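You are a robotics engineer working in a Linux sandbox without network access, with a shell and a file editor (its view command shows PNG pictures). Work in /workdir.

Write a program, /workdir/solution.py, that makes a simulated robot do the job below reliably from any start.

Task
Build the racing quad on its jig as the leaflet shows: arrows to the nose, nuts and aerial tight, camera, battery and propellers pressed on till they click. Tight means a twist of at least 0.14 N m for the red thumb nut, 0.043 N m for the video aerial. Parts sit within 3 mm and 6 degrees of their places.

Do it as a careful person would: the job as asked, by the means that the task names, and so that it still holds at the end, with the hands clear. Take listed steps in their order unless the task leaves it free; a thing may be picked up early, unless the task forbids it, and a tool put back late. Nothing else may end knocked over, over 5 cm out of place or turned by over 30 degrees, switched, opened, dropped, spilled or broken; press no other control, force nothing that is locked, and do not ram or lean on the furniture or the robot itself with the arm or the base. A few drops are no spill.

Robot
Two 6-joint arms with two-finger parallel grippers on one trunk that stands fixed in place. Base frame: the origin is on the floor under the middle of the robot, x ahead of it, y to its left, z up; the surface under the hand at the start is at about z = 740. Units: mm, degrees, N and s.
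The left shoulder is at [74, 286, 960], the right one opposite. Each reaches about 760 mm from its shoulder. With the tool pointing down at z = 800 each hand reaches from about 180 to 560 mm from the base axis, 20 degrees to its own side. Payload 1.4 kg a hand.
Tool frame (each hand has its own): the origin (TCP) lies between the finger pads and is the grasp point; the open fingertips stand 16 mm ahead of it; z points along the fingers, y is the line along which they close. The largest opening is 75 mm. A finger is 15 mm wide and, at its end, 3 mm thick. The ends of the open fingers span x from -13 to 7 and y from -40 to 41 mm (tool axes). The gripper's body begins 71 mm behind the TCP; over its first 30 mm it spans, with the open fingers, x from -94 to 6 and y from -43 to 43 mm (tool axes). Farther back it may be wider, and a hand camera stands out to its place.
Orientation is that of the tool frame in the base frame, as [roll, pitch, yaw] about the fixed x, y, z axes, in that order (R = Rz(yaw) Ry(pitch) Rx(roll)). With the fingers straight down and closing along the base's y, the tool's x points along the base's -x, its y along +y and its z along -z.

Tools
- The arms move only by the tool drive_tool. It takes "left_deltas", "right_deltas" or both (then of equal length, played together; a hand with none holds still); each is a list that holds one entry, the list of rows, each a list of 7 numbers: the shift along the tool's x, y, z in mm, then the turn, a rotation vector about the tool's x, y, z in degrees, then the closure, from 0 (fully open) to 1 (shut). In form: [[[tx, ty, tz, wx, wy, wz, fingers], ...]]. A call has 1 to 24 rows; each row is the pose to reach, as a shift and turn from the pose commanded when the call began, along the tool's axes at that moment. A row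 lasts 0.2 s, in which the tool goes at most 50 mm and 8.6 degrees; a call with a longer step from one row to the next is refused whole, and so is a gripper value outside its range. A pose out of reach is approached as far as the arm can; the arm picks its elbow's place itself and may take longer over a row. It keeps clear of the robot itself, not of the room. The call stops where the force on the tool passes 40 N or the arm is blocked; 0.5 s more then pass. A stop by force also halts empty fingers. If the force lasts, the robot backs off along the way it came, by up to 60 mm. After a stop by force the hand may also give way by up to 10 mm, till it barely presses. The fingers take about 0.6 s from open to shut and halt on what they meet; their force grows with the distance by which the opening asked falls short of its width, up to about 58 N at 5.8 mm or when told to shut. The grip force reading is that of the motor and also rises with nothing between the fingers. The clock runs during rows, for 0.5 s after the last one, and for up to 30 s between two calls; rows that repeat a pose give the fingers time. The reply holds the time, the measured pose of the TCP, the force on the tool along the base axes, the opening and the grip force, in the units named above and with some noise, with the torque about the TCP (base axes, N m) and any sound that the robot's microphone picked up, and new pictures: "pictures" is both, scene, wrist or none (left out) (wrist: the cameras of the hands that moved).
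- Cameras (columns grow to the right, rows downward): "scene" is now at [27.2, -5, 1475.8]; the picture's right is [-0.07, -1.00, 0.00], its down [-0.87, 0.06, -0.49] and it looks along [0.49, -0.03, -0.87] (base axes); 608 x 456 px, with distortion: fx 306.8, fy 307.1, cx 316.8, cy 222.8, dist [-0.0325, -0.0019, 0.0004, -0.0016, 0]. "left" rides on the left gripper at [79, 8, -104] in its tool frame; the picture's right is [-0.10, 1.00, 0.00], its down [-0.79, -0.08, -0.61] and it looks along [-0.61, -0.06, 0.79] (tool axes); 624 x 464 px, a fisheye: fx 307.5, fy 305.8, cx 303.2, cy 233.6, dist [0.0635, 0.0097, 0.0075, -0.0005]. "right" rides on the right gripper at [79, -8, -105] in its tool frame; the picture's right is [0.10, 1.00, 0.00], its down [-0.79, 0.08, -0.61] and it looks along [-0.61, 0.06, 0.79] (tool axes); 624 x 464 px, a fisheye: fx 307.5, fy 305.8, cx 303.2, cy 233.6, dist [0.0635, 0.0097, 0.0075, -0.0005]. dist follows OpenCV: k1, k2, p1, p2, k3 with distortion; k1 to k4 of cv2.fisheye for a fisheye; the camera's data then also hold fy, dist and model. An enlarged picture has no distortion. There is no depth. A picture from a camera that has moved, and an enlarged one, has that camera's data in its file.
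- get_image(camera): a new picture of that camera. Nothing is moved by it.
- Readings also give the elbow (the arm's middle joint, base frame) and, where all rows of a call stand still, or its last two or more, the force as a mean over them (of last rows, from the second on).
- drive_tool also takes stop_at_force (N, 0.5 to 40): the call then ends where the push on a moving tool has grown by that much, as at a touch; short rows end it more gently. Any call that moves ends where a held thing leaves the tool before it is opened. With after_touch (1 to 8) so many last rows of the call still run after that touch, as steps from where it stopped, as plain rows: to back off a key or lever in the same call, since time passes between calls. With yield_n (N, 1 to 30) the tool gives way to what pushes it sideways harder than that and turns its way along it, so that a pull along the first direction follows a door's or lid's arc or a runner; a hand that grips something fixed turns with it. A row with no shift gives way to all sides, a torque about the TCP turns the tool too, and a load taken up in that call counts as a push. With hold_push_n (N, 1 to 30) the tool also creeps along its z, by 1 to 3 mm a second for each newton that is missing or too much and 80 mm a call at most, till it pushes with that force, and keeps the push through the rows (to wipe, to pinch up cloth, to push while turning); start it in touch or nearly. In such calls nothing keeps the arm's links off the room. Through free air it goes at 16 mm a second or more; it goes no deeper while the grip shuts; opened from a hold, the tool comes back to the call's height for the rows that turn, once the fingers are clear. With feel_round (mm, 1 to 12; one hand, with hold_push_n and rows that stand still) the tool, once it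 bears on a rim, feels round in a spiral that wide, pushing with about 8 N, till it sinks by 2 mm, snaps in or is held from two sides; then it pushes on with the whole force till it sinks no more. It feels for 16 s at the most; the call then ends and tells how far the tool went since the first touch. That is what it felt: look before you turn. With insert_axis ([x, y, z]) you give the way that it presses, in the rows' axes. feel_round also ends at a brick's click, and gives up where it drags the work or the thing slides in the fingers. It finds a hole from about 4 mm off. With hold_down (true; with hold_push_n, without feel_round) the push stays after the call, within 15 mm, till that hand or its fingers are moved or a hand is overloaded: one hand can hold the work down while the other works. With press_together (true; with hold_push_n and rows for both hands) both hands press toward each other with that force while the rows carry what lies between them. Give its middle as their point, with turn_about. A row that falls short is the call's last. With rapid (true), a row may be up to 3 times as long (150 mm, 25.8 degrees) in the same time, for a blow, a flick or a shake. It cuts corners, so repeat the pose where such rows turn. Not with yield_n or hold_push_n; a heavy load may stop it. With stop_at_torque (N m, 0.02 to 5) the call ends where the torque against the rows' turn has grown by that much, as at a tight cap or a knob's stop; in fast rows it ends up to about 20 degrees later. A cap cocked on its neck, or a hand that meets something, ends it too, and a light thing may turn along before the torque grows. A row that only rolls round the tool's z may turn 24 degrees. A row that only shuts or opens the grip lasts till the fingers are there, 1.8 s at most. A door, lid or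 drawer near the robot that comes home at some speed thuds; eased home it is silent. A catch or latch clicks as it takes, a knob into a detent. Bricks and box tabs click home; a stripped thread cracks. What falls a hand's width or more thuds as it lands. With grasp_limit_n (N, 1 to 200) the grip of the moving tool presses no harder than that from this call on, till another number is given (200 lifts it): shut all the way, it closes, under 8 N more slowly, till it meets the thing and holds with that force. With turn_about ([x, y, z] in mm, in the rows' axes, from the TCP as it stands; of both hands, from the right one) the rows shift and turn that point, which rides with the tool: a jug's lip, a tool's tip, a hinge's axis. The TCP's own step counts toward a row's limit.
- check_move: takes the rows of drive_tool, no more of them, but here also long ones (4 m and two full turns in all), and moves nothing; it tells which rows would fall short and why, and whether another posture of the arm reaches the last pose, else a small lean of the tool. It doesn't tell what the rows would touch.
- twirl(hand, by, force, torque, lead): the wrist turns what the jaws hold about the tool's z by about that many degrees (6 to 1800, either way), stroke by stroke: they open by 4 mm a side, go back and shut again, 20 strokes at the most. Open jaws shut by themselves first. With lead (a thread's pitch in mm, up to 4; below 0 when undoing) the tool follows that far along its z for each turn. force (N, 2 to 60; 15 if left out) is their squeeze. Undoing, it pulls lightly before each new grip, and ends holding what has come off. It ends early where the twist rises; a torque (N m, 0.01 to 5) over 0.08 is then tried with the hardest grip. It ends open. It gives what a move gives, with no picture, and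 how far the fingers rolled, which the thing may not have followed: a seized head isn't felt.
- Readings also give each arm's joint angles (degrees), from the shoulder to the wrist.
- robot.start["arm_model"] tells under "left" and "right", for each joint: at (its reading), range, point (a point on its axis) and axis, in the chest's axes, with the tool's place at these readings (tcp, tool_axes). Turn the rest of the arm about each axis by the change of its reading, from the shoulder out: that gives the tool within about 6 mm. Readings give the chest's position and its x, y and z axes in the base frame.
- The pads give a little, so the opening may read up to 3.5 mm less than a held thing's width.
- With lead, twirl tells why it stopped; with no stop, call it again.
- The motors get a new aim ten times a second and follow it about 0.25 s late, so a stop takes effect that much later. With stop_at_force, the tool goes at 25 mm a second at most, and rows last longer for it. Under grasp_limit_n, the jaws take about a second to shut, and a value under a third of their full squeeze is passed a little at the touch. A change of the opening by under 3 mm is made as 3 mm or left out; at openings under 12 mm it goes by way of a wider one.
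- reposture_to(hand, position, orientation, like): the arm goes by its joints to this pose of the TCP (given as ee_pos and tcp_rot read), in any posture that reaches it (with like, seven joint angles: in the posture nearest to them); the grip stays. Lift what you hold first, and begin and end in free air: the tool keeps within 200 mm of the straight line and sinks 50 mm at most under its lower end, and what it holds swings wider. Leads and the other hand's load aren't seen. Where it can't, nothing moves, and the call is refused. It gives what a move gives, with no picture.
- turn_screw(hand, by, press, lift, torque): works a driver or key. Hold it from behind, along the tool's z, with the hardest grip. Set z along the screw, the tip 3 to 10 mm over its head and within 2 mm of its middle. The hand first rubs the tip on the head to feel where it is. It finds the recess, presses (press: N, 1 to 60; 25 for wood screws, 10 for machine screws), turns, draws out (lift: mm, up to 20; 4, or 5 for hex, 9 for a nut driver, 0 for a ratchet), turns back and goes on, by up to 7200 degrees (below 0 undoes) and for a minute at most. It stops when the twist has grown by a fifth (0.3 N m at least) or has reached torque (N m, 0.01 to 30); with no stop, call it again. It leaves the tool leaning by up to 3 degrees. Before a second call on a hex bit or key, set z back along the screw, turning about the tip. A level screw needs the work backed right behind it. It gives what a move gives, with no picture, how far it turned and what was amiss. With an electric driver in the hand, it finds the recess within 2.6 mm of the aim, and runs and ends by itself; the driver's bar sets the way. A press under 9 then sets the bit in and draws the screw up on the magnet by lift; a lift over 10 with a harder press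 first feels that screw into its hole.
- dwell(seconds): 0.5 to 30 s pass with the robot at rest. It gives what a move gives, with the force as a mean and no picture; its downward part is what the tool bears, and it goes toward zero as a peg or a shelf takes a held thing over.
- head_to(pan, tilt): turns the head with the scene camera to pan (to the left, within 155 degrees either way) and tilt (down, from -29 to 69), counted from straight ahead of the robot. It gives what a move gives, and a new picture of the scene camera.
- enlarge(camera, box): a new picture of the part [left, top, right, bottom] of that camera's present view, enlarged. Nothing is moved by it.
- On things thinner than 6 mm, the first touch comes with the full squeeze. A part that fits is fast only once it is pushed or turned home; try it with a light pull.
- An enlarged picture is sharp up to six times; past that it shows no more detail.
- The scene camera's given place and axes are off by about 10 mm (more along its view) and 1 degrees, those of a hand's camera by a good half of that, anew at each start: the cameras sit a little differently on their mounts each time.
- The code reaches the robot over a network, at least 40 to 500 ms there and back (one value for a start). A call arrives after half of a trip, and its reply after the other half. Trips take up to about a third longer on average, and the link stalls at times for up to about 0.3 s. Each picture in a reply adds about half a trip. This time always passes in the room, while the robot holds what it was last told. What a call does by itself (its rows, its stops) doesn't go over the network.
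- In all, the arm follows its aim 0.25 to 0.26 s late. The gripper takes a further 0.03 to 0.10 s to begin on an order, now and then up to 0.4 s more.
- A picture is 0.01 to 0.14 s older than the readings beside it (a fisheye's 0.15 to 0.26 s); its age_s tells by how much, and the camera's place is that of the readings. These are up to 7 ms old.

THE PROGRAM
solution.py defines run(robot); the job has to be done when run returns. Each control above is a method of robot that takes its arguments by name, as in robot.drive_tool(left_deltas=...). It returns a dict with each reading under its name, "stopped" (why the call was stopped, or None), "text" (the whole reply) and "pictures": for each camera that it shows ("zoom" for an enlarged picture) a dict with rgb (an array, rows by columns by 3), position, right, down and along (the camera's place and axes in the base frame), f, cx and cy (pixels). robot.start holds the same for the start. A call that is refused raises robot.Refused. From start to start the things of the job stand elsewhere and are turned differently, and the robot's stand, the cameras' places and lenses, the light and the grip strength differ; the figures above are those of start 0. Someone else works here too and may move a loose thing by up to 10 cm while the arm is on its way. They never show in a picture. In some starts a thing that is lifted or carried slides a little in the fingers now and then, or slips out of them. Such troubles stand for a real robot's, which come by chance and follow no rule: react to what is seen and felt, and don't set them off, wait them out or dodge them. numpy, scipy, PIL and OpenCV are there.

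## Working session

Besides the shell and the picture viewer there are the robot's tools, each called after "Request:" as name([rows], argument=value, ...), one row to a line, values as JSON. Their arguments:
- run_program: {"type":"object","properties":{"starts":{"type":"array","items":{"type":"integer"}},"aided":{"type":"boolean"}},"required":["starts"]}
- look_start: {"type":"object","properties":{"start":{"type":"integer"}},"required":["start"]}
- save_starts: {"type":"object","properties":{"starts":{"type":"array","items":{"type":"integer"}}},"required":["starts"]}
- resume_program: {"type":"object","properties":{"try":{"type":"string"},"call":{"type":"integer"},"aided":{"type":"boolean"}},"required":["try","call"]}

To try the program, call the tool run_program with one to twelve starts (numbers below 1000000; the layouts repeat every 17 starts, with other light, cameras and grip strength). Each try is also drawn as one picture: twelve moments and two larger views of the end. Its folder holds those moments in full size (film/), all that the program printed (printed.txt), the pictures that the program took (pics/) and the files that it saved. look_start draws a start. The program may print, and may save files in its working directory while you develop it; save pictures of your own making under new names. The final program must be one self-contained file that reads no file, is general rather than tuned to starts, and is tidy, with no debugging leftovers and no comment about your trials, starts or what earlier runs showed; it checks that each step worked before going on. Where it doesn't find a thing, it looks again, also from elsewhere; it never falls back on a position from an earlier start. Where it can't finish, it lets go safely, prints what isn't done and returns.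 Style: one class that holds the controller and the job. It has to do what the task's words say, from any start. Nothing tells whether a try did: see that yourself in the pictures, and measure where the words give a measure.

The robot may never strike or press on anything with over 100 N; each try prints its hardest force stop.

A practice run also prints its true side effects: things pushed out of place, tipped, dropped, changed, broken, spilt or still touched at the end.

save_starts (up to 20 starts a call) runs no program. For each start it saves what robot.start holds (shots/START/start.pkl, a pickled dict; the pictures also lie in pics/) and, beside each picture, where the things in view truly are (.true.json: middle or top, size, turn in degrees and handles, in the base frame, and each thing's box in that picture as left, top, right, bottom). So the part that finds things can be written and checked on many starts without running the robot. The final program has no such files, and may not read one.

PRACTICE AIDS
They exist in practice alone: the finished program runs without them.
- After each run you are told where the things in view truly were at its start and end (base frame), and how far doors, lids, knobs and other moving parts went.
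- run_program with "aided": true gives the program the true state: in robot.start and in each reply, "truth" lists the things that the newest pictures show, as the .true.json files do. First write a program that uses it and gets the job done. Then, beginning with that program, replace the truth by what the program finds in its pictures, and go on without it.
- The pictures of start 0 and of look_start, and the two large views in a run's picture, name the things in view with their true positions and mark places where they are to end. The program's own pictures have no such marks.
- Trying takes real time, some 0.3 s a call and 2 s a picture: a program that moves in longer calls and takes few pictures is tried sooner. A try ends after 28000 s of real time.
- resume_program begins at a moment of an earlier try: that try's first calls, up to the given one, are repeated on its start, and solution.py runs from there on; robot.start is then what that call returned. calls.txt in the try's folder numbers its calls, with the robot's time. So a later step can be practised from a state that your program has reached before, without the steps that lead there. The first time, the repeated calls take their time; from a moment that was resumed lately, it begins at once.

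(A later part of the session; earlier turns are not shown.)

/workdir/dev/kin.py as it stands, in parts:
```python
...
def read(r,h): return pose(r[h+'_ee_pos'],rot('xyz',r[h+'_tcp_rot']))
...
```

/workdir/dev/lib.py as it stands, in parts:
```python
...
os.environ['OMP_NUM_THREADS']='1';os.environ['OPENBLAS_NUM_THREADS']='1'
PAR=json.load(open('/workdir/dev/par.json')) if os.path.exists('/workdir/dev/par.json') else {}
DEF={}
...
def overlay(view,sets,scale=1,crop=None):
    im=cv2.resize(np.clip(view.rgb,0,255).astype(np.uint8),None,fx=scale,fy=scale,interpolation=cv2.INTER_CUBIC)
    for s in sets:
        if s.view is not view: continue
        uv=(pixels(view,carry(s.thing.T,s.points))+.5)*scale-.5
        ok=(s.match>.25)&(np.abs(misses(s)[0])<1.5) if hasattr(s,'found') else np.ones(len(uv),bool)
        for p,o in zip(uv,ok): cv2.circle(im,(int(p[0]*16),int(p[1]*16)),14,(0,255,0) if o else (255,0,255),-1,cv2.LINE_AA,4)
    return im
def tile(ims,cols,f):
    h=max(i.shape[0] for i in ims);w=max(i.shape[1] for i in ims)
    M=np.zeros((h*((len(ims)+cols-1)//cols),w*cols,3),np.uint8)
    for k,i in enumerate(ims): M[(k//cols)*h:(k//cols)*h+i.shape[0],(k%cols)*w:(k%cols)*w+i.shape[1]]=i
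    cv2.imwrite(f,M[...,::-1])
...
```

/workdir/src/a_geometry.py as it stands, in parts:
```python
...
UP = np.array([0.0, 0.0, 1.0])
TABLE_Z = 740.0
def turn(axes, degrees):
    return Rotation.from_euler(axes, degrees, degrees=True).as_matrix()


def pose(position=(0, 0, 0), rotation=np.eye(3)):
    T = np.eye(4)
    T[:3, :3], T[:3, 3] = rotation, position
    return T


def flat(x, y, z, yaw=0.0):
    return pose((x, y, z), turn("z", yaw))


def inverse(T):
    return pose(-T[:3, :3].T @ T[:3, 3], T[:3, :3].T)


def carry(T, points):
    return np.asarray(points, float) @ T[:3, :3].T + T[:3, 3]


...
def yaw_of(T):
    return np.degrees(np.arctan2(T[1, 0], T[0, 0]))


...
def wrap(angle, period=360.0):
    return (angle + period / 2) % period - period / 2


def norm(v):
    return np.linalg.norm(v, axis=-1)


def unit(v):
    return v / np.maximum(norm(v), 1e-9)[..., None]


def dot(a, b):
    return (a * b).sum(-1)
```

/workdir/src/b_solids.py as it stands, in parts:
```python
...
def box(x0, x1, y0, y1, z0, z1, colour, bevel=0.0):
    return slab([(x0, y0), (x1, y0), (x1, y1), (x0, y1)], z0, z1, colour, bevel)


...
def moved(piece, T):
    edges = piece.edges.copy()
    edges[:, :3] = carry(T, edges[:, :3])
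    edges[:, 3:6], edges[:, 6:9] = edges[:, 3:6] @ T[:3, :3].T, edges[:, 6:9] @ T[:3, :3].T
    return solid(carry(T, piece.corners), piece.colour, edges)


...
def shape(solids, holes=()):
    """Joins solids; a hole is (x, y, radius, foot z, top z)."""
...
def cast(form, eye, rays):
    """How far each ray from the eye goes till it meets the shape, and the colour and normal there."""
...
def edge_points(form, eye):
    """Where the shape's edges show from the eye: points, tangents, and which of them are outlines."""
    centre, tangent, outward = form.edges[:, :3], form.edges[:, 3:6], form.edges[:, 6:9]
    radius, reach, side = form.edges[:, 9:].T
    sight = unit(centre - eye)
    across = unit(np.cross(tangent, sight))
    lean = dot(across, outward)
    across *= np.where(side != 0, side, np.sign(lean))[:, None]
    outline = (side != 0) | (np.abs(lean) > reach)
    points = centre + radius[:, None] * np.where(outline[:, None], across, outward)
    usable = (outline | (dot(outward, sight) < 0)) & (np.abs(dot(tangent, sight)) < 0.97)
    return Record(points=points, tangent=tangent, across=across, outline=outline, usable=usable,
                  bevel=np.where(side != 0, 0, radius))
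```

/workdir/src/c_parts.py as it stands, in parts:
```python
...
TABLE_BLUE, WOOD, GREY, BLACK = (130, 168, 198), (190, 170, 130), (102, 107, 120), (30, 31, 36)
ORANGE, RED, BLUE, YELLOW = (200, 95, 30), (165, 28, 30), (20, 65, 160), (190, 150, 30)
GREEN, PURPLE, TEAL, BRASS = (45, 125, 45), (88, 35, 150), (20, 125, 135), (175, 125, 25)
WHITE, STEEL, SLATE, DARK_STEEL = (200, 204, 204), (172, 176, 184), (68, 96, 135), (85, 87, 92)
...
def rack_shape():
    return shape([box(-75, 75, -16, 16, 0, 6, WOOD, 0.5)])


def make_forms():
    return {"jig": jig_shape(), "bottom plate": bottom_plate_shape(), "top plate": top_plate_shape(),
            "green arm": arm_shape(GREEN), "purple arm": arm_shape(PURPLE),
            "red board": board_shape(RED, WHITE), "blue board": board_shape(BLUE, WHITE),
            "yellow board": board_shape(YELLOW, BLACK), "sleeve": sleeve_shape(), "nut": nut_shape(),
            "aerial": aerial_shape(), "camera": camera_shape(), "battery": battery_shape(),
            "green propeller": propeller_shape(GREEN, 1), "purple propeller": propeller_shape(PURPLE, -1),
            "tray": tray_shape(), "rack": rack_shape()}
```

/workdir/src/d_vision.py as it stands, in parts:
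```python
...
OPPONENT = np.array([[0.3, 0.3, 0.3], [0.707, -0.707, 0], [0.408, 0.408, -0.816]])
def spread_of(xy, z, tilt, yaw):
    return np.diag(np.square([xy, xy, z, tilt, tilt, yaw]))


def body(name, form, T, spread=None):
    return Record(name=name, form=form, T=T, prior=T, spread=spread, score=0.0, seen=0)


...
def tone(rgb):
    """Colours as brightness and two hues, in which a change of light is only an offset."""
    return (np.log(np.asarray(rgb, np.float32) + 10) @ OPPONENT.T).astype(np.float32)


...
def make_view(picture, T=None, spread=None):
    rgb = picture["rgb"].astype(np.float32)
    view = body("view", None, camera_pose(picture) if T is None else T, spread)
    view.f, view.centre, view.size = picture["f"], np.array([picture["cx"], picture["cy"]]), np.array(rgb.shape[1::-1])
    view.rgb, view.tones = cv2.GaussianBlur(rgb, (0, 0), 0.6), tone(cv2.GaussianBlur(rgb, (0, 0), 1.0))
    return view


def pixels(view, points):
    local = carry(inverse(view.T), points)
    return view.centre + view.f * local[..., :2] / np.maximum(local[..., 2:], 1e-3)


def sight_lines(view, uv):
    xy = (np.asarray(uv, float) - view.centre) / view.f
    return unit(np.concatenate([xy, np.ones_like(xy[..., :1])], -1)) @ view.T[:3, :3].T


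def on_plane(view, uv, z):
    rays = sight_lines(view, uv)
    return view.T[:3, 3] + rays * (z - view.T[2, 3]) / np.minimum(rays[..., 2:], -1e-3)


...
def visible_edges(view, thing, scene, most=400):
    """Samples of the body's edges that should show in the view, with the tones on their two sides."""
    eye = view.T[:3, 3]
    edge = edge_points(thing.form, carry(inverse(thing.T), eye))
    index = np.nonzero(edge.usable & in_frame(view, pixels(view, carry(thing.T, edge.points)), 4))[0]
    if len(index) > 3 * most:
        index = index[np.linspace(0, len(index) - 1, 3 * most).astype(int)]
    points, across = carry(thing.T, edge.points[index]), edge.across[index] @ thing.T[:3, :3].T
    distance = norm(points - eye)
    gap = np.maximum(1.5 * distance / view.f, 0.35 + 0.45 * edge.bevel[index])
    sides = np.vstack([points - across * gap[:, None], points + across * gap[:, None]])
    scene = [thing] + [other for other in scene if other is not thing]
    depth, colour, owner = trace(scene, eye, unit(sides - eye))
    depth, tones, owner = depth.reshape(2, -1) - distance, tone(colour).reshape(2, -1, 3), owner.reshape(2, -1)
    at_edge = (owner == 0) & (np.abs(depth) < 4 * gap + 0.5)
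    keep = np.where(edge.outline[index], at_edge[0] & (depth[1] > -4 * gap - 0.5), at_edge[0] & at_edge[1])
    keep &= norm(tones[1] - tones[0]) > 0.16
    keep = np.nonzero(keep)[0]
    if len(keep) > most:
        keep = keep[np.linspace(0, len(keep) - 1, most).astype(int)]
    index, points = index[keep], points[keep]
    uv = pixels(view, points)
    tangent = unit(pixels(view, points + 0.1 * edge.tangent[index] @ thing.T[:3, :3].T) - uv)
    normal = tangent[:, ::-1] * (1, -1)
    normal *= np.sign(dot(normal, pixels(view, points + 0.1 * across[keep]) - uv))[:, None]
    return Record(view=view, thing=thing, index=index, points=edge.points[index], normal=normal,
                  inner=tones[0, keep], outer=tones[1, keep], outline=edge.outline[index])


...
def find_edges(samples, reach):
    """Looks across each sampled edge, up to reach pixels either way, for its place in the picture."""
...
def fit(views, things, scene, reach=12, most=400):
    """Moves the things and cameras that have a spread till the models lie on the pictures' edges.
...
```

View /workdir/v/a.png

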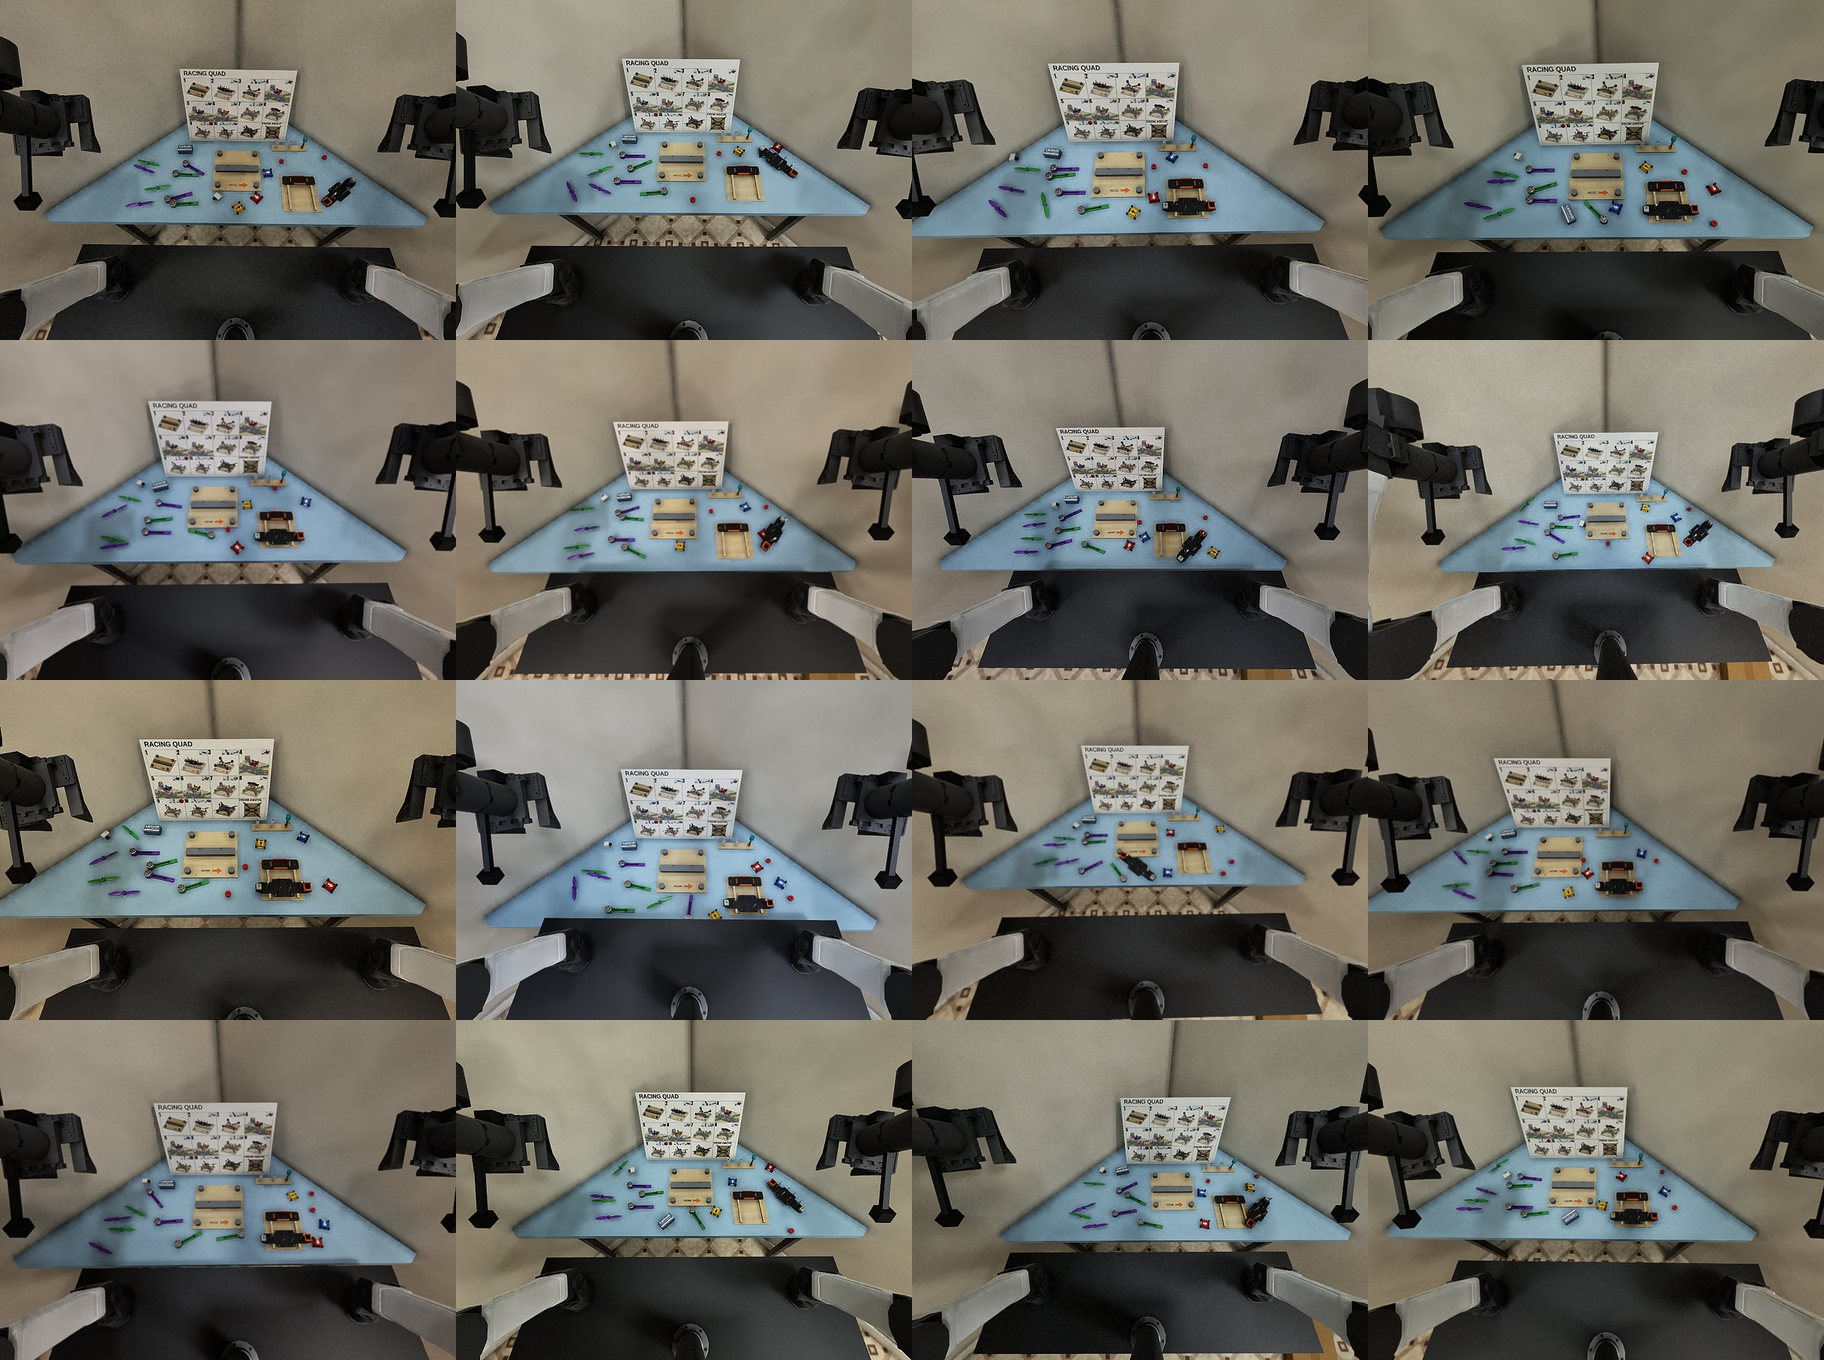

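```bash
cd /workdir; cat > dev/bake.py <<'E'
import re,json
PAR=json.load(open('/workdir/dev/par.json'))
for f in ('c_parts','c_robot'):
    s=open(f'/workdir/src/{f}.py').read()
    s=re.sub(r"v\('([\w.]+)', (-?[\d.]+)\)",lambda m:'%g'%PAR.get(m[1],float(m[2])),s)
    open(f'/workdir/src/{f}.py','w').write(s)
E
cp -r src src_v; python dev/bake.py; sed -i '/^MAX_FACES/,+1d' src/b_solids.py
python - <<'E'
s=open('/workdir/src/c_parts.py').read()
s=s.replace('''def make_forms():''','''def leaflet_shape():
    return shape([moved(box(0, 3, -205, 205, 0, 285, WHITE), pose(rotation=turn("y", 20)))])


def make_forms():''').replace('"rack": rack_shape()}','"rack": rack_shape(), "leaflet": leaflet_shape()}')
open('/workdir/src/c_parts.py','w').write(s)
E
cat > src/f_finding.py <<'E'


# ---------------------------------------------------------------- finding things by their colours

PALETTE = np.array([TABLE_BLUE, WOOD, GREY, BLACK, ORANGE, RED, BLUE, YELLOW, GREEN, PURPLE, TEAL, WHITE, SLATE], float)
SHADES = tone([PALETTE, 0.6 * PALETTE]).reshape(-1, 3) * (0.55, 1, 1)
TABLE, TAKEN = 0, len(PALETTE)

# Each kind's number, its chief colour, the turn after which it looks the same, and the heights it may rest on.
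KINDS = {"jig": (1, WOOD, 360, [0]), "tray": (1, WOOD, 360, [0]), "rack": (1, WOOD, 180, [0]),
         "top plate": (1, BLACK, 180, [0, 14]), "bottom plate": (1, BLACK, 360, [0, 14]),
         "green arm": (2, GREEN, 360, [0]), "purple arm": (2, PURPLE, 360, [0]),
         "red board": (1, RED, 360, [0]), "blue board": (1, BLUE, 360, [0]), "yellow board": (1, YELLOW, 360, [0]),
         "green propeller": (2, GREEN, 180, [0]), "purple propeller": (2, PURPLE, 180, [0]),
         "battery": (1, SLATE, 360, [0]), "aerial": (1, TEAL, 0, [0, 6]), "nut": (2, RED, 0, [0]),
         "camera": (1, WHITE, 360, [0]), "sleeve": (2, WHITE, 0, [0, 6])}
FIXTURES = ("jig", "tray", "rack", "leaflet")


def nearest_colour(tones):
    nearness = (tones * (0.55, 1, 1)).astype(np.float32) @ SHADES.T.astype(np.float32) - dot(SHADES, SHADES).astype(np.float32) / 2
    return (nearness.argmax(-1) % len(PALETTE)).astype(np.uint8)


def table_tone(view):
    """The table's tone, taken from the bluest of the brighter pixels."""
    tones = view.tones[::4, ::4].reshape(-1, 3)
    tones = tones[tones[:, 0] > np.percentile(tones[:, 0], 60)]
    blueness = -tones[:, 1] - tones[:, 2]
    return np.median(tones[blueness > np.percentile(blueness, 90)], 0)


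def label_colours(view, table):
    tones = view.tones - table + tone(TABLE_BLUE)
    view.labels = np.vstack([nearest_colour(rows) for rows in np.array_split(tones, 16)])


def table_outline(view, table):
    """The corners of the table's top in the picture."""
    difference = view.tones - table
    mask = (norm(difference[..., 1:]) < 0.13) & (difference[..., 0] > -0.65)
    _, regions, stats, _ = cv2.connectedComponentsWithStats(cv2.morphologyEx(mask.astype(np.uint8), cv2.MORPH_OPEN, np.ones((2, 2))))
    rows, columns = np.nonzero(regions == 1 + stats[1:, cv2.CC_STAT_AREA].argmax())
    return cv2.approxPolyDP(cv2.convexHull(np.c_[columns, rows].astype(np.int32)), 2.0, True)[:, 0].astype(float)


def walls_along(outline):
    """The walls stand on the table's long far edges; each is (normal, distance) with the room on its near side."""
    walls = []
    for a, b in zip(outline[:, :2], np.roll(outline[:, :2], -1, 0)):
        normal = unit((b - a)[::-1] * (1, -1))
        normal *= np.sign(normal @ (a - outline[:, :2].mean(0)))
        if norm(b - a) > 300 and normal[0] > 0.3:
            walls.append((normal, normal @ a))
    return walls


def stitch(pictures):
    """One picture from enlargements of the same view."""
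    f = max(p["f"] for p in pictures)
    starts = np.array([-np.array([p["cx"], p["cy"]]) / p["f"] for p in pictures])
    ends = starts + [(np.array(p["rgb"].shape[1::-1]) - 1) / p["f"] for p in pictures]
    width, height = ((ends.max(0) - starts.min(0)) * f).astype(int)
    rgb = np.zeros((height, width, 3), np.uint8)
    for p, start in zip(pictures, starts):
        warp = np.c_[np.eye(2) * f / p["f"], (start - starts.min(0)) * f]
        cv2.warpAffine(p["rgb"], warp, (width, height), rgb, cv2.INTER_LINEAR, cv2.BORDER_TRANSPARENT)
    return dict(pictures[0], rgb=rgb, f=f, cx=-starts[:, 0].min() * f, cy=-starts[:, 1].min() * f)


def silhouette(view, form, T, count):
    """Some pixels that the shape would cover, and their colour labels."""
    corners = pixels(view, carry(T, form.corners))
    low, high = corners.min(0), corners.max(0)
    stride = max(1.0, np.sqrt(cv2.contourArea(cv2.convexHull(corners.astype(np.float32))) / count))
    uv = np.stack(np.meshgrid(*[np.arange(a + stride / 2, b, stride) for a, b in zip(low, high)]), -1).reshape(-1, 2)
    depth, colour, _ = cast(form, carry(inverse(T), view.T[:3, 3]), sight_lines(view, uv) @ T[:3, :3])
    return uv[np.isfinite(depth)], nearest_colour(tone(colour[np.isfinite(depth)]))


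def agreement(view, uv, expected):
    """From -1 to 1: how well the picture shows the expected labels at these pixels."""
    column, row = np.moveaxis(np.clip(uv + 0.5, 0, view.size - 1).astype(int), -1, 0)
    seen = view.labels[row, column]
    return np.select([seen == expected, seen == TABLE, seen == TAKEN], [1.0, -1.0, 0.1], -0.2).mean(-1)


def take_pixels(view, thing):
    """Marks the pixels that a found thing explains."""
    for piece in thing.form.solids:
        outline = cv2.convexHull(pixels(view, carry(thing.T, piece.corners)).round().astype(np.int32))
        mask = cv2.fillConvexPoly(np.zeros_like(view.labels), outline, 1)
        own = view.labels == nearest_colour(tone(piece.colour)) if thing.name in FIXTURES else True
        view.labels[(cv2.dilate(mask, np.ones((3, 3))) > 0) & own] = TAKEN


def blobs(view, colour, form):
    """The boxes of the patches of a colour that are large enough to be a piece of the shape."""
    mask = (view.labels == nearest_colour(tone(colour))).astype(np.uint8)
    mask = cv2.morphologyEx(cv2.morphologyEx(mask, cv2.MORPH_OPEN, np.ones((2, 2))), cv2.MORPH_CLOSE, np.ones((5, 5)))
    _, _, stats, centres = cv2.connectedComponentsWithStats(mask)
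    scales = view.f / norm(on_plane(view, centres, TABLE_Z) - view.T[:3, 3])
    large = [k for k in 1 + np.argsort(-stats[1:, 4]) if stats[k, 4] > 0.05 * (form.radius * scales[k]) ** 2]
    return [(stats[k, :2], stats[k, :2] + stats[k, 2:4], scales[k]) for k in large[:8]]


def guesses(view, form, colour, period, heights):
    """Rough poses at which the shape's colours agree with the picture's, the best first."""
    found = []
    for low, high, scale in blobs(view, colour, form):
        stride = max(form.radius / 20, 1.5) * scale
        stride = max(stride, np.sqrt(np.prod(high - low) / 900))
        spots = np.stack(np.meshgrid(*[np.arange(a - stride, b + stride, stride) for a, b in zip(low, high)]), -1).reshape(-1, 2)
        level = TABLE_Z + form.middle[2]
        middle = on_plane(view, (low + high) / 2, level)
        for yaw in np.arange(0, period or 1, 10 if form.radius > 40 else 15):
            T = flat(*middle, yaw) @ pose(-form.middle)
            uv, expected = silhouette(view, form, T, 120)
            merit = agreement(view, uv + (spots - (low + high) / 2)[:, None], expected)
            found += [(merit.max(), flat(*on_plane(view, spots[merit.argmax()], level + height), yaw) @ pose(-form.middle))
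                      for height in heights]
    return [T for merit, T in sorted(found, key=lambda pair: -pair[0]) if merit > 0.15]


def find(view, name, form, scene, colour, period, heights, resting):
    """The likeliest thing of this shape in the picture, or None."""
    best, tried = None, []
    for T in guesses(view, form, colour, period, heights):
        if any(norm(T[:3, 3] - other[:3, 3]) < 5 and abs(wrap(yaw_of(T) - yaw_of(other))) < 25 for other in tried):
            continue
        tried.append(T)
        thing = body(name, form, T, resting)
        scale = view.f / norm(T[:3, 3] - view.T[:3, 3])
        fit([view], [thing], scene, max(5, (3 + form.radius / 10) * scale), 200)
        thing.merit = thing.score + agreement(view, *silhouette(view, form, thing.T, 600))
        if best is None or thing.merit > best.merit:
            best = thing
        if len(tried) >= 4 * len(heights):
            break
    return best
E
cat > dev/t11.py <<'E'
exec(open('/workdir/dev/lib.py').read())
F=make_forms()
ims=[]
for s in map(int,sys.argv[1:]):
    L=pickle.load(open(f'/workdir/runs/009_start{s}/log.pkl','rb'))
    t0=time.time()
    W=make_view(L[3]['pictures']['zoom']);tt=table_tone(W);O=table_outline(W,tt)
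    print(s,tt,[(n,d.round()) for n,d in walls_along(on_plane(W,O,740))])
    V=make_view(stitch([r['pictures']['zoom'] for r in L[4:-2]]));label_colours(V,tt)
    m=cv2.fillConvexPoly(np.zeros_like(V.labels),cv2.convexHull(pixels(V,np.vstack([on_plane(W,O,740)+UP*z for z in (0,25)])).astype(np.int32)),1)
    V.labels[m==0]=TAKEN
    lab=np.vstack([PALETTE,[0,0,0]]).astype('u1')[V.labels]
    scene=[]
    for name,(n,col,per,hs) in KINDS.items():
        for k in range(n):
            t1=time.time()
            b=find(V,name,F[name],scene,col,per,hs,spread_of(20,.5,.5,20))
            if b is None: print('  ',name,None);break
            print(f'   {name} {b.T[:3,3].round()} {yaw_of(b.T):.0f} sc {b.score:.2f} {b.seen} ag {b.merit-b.score:.2f} t {time.time()-t1:.1f}')
            if b.merit>.7: scene.append(b);take_pixels(V,b)
    print('time',time.time()-t0)
    sets=[visible_edges(V,b,scene) for b in scene]
    [find_edges(x,3) for x in sets]
    ims+=[overlay(V,sets),lab]
tile(ims,1,'/workdir/v/a.png')
E
python dev/t11.py 13
```

```text
13 [ 4.58 -0.16 -0.16] [(array([0.7 , 0.71]), np.float64(705.0)), (array([ 1., -0.]), np.float64(742.0)), (array([ 0.7 , -0.71]), np.float64(692.0))]
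   jig [490.   9. 740.] -90 sc 0.98 197 ag 0.88 t 0.4
   tray [ 390. -231.  740.] 90 sc 0.46 91 ag 0.71 t 0.3
   rack [ 605. -216.  740.] 90 sc 0.90 179 ag 0.77 t 0.1
   top plate [ 438. -232.  754.] 90 sc 0.72 145 ag 0.93 t 0.4
   bottom plate [ 440. -398.  740.] 35 sc 0.34 69 ag 0.69 t 0.5
   green arm [462. 134. 740.] 99 sc 0.57 115 ag 0.52 t 0.3
   green arm [302. -40. 740.] 31 sc 0.39 78 ag 0.58 t 0.3
   purple arm [392. 169. 740.] 90 sc 0.73 146 ag 0.49 t 0.3
   purple arm [492. 190. 740.] 89 sc 0.69 139 ag 0.53 t 0.2
   red board [ 591. -360.  740.] -34 sc 0.78 155 ag 0.77 t 0.2
   blue board [ 512. -176.  740.] -10 sc 0.79 158 ag 0.57 t 0.1
   yellow board [368. -94. 740.] 151 sc 0.75 150 ag 0.74 t 0.2
   green propeller [594. 338. 740.] 148 sc 0.66 132 ag 0.81 t 0.1
   green propeller [420. 374. 740.] 90 sc 0.54 107 ag 0.86 t 0.1
   purple propeller [440. 386. 740.] 85 sc 0.88 176 ag 0.86 t 0.1
   purple propeller [344. 337. 740.] 97 sc 0.81 162 ag 0.87 t 0.0
   battery None
   aerial [ 605. -271.  746.] -0 sc 0.75 99 ag 0.69 t 0.0
   nut [ 287. -376.  740.] -0 sc 0.73 47 ag 0.73 t 0.0
   nut [746. 135. 740.] -0 sc 0.46 34 ag 0.42 t 0.0
   camera [730.   1. 740.] -3 sc 0.16 14 ag 0.95 t 0.6
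   sleeve [ 610. -218.  740.] -0 sc 0.63 24 ag 0.57 t 0.1
   sleeve [705. 207. 746.] -0 sc 0.00 0 ag 1.00 t 0.1
time 5.3023364543914795
```

View /workdir/v/a.png

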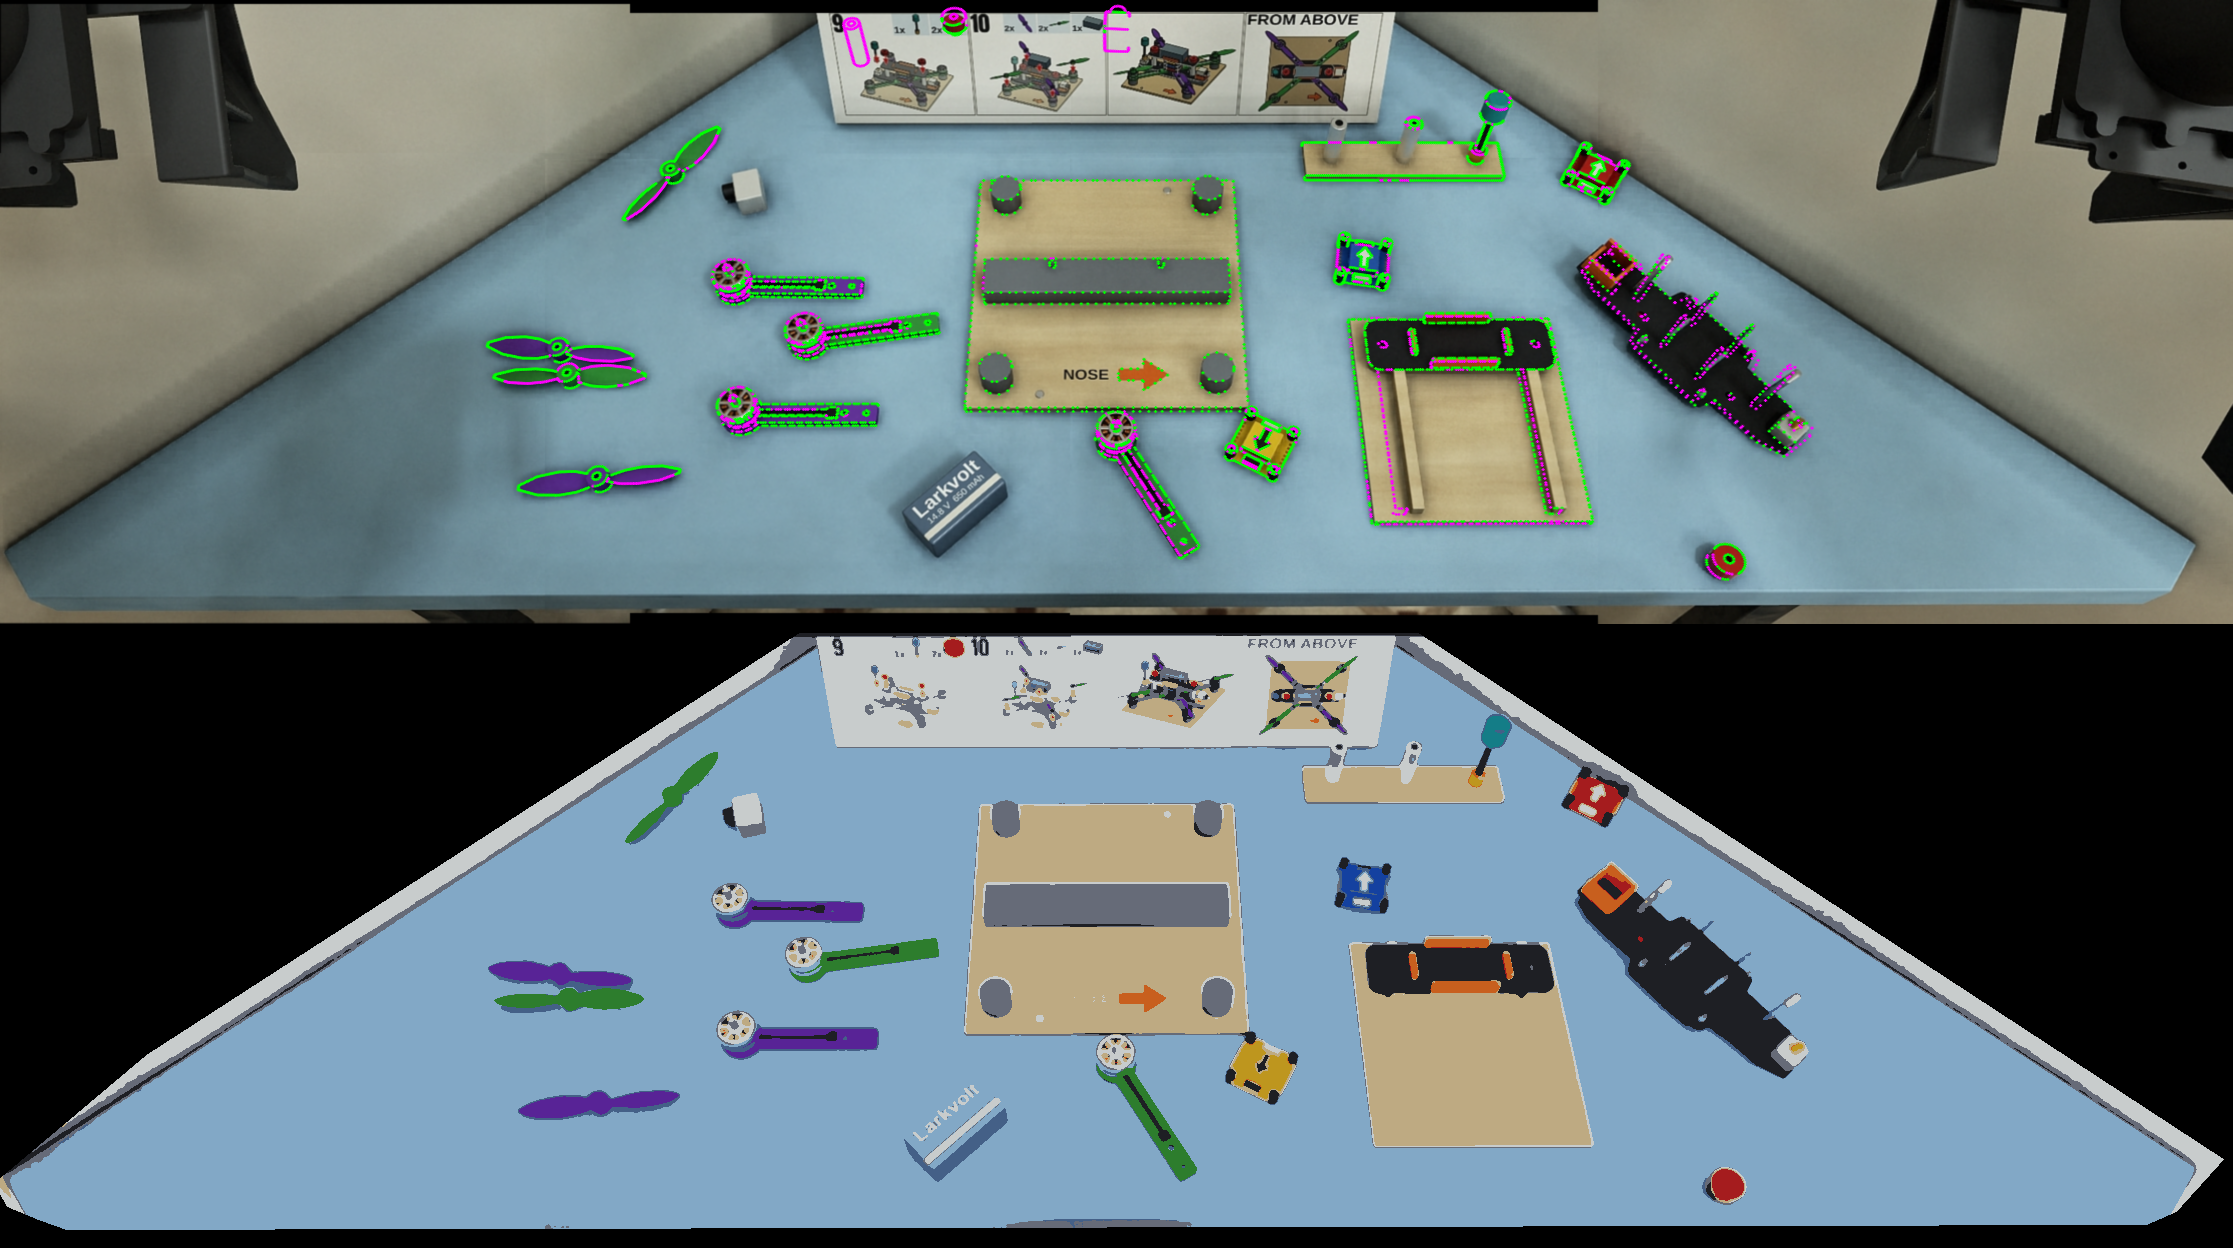

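```bash
cd /workdir; python - <<'E'
import re
s=open('/workdir/src/d_vision.py').read()
s=s.replace('''    at_edge = (owner == 0) & (np.abs(depth) < 4 * gap + 0.5)
    keep = np.where(edge.outline[index], at_edge[0] & (depth[1] > -4 * gap - 0.5), at_edge[0] & at_edge[1])
''','''    slack = 4 * gap + 0.5 + edge.bulge[index] * np.sqrt(gap)
    at_edge = (owner == 0) & (np.abs(depth) < slack)
    keep = np.where(edge.outline[index], at_edge[0] & (depth[1] > -4 * gap - 0.5), at_edge[0] & at_edge[1])
''')
open('/workdir/src/d_vision.py','w').write(s)
s=open('/workdir/src/b_solids.py').read()
s=s.replace('''                  bevel=np.where(side != 0, 0, radius))''','''                  bevel=np.where(side != 0, 0, radius), bulge=np.abs(side) * np.sqrt(2 * radius / (1.02 - dot(tangent, sight) ** 2)))''')
open('/workdir/src/b_solids.py','w').write(s)
E
cat > dev/t12.py <<'E'
exec(open('/workdir/dev/lib.py').read())
ims=[]
for s in (0,2,5,7,9,10,11,13):
    L=pickle.load(open(f'/workdir/runs/009_start{s}/log.pkl','rb'))
    W=make_view(L[3]['pictures']['zoom']);tt=table_tone(W)
    V=make_view(stitch([r['pictures']['zoom'] for r in L[4:-2]]))
    g=np.array(TABLE_BLUE)/(np.exp(np.linalg.solve(OPPONENT,tt))-10)
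    t=json.load(open(f'/workdir/shots/{s}/pics/000_scene.true.json'))['things']
    c=[x['centre'] for x in t if x['name']=='top plate'][0]
    uv=pixels(V,np.array(c)+(60,0,0)).astype(int)
    im=np.clip(V.rgb*g,0,255).astype('u1')
    ims.append(im[max(0,uv[1]-190):uv[1]+270,uv[0]-170:uv[0]+190])
tile(ims,4,'/workdir/v/a.png')
E
python dev/t12.py
```

```text
(no output)
```

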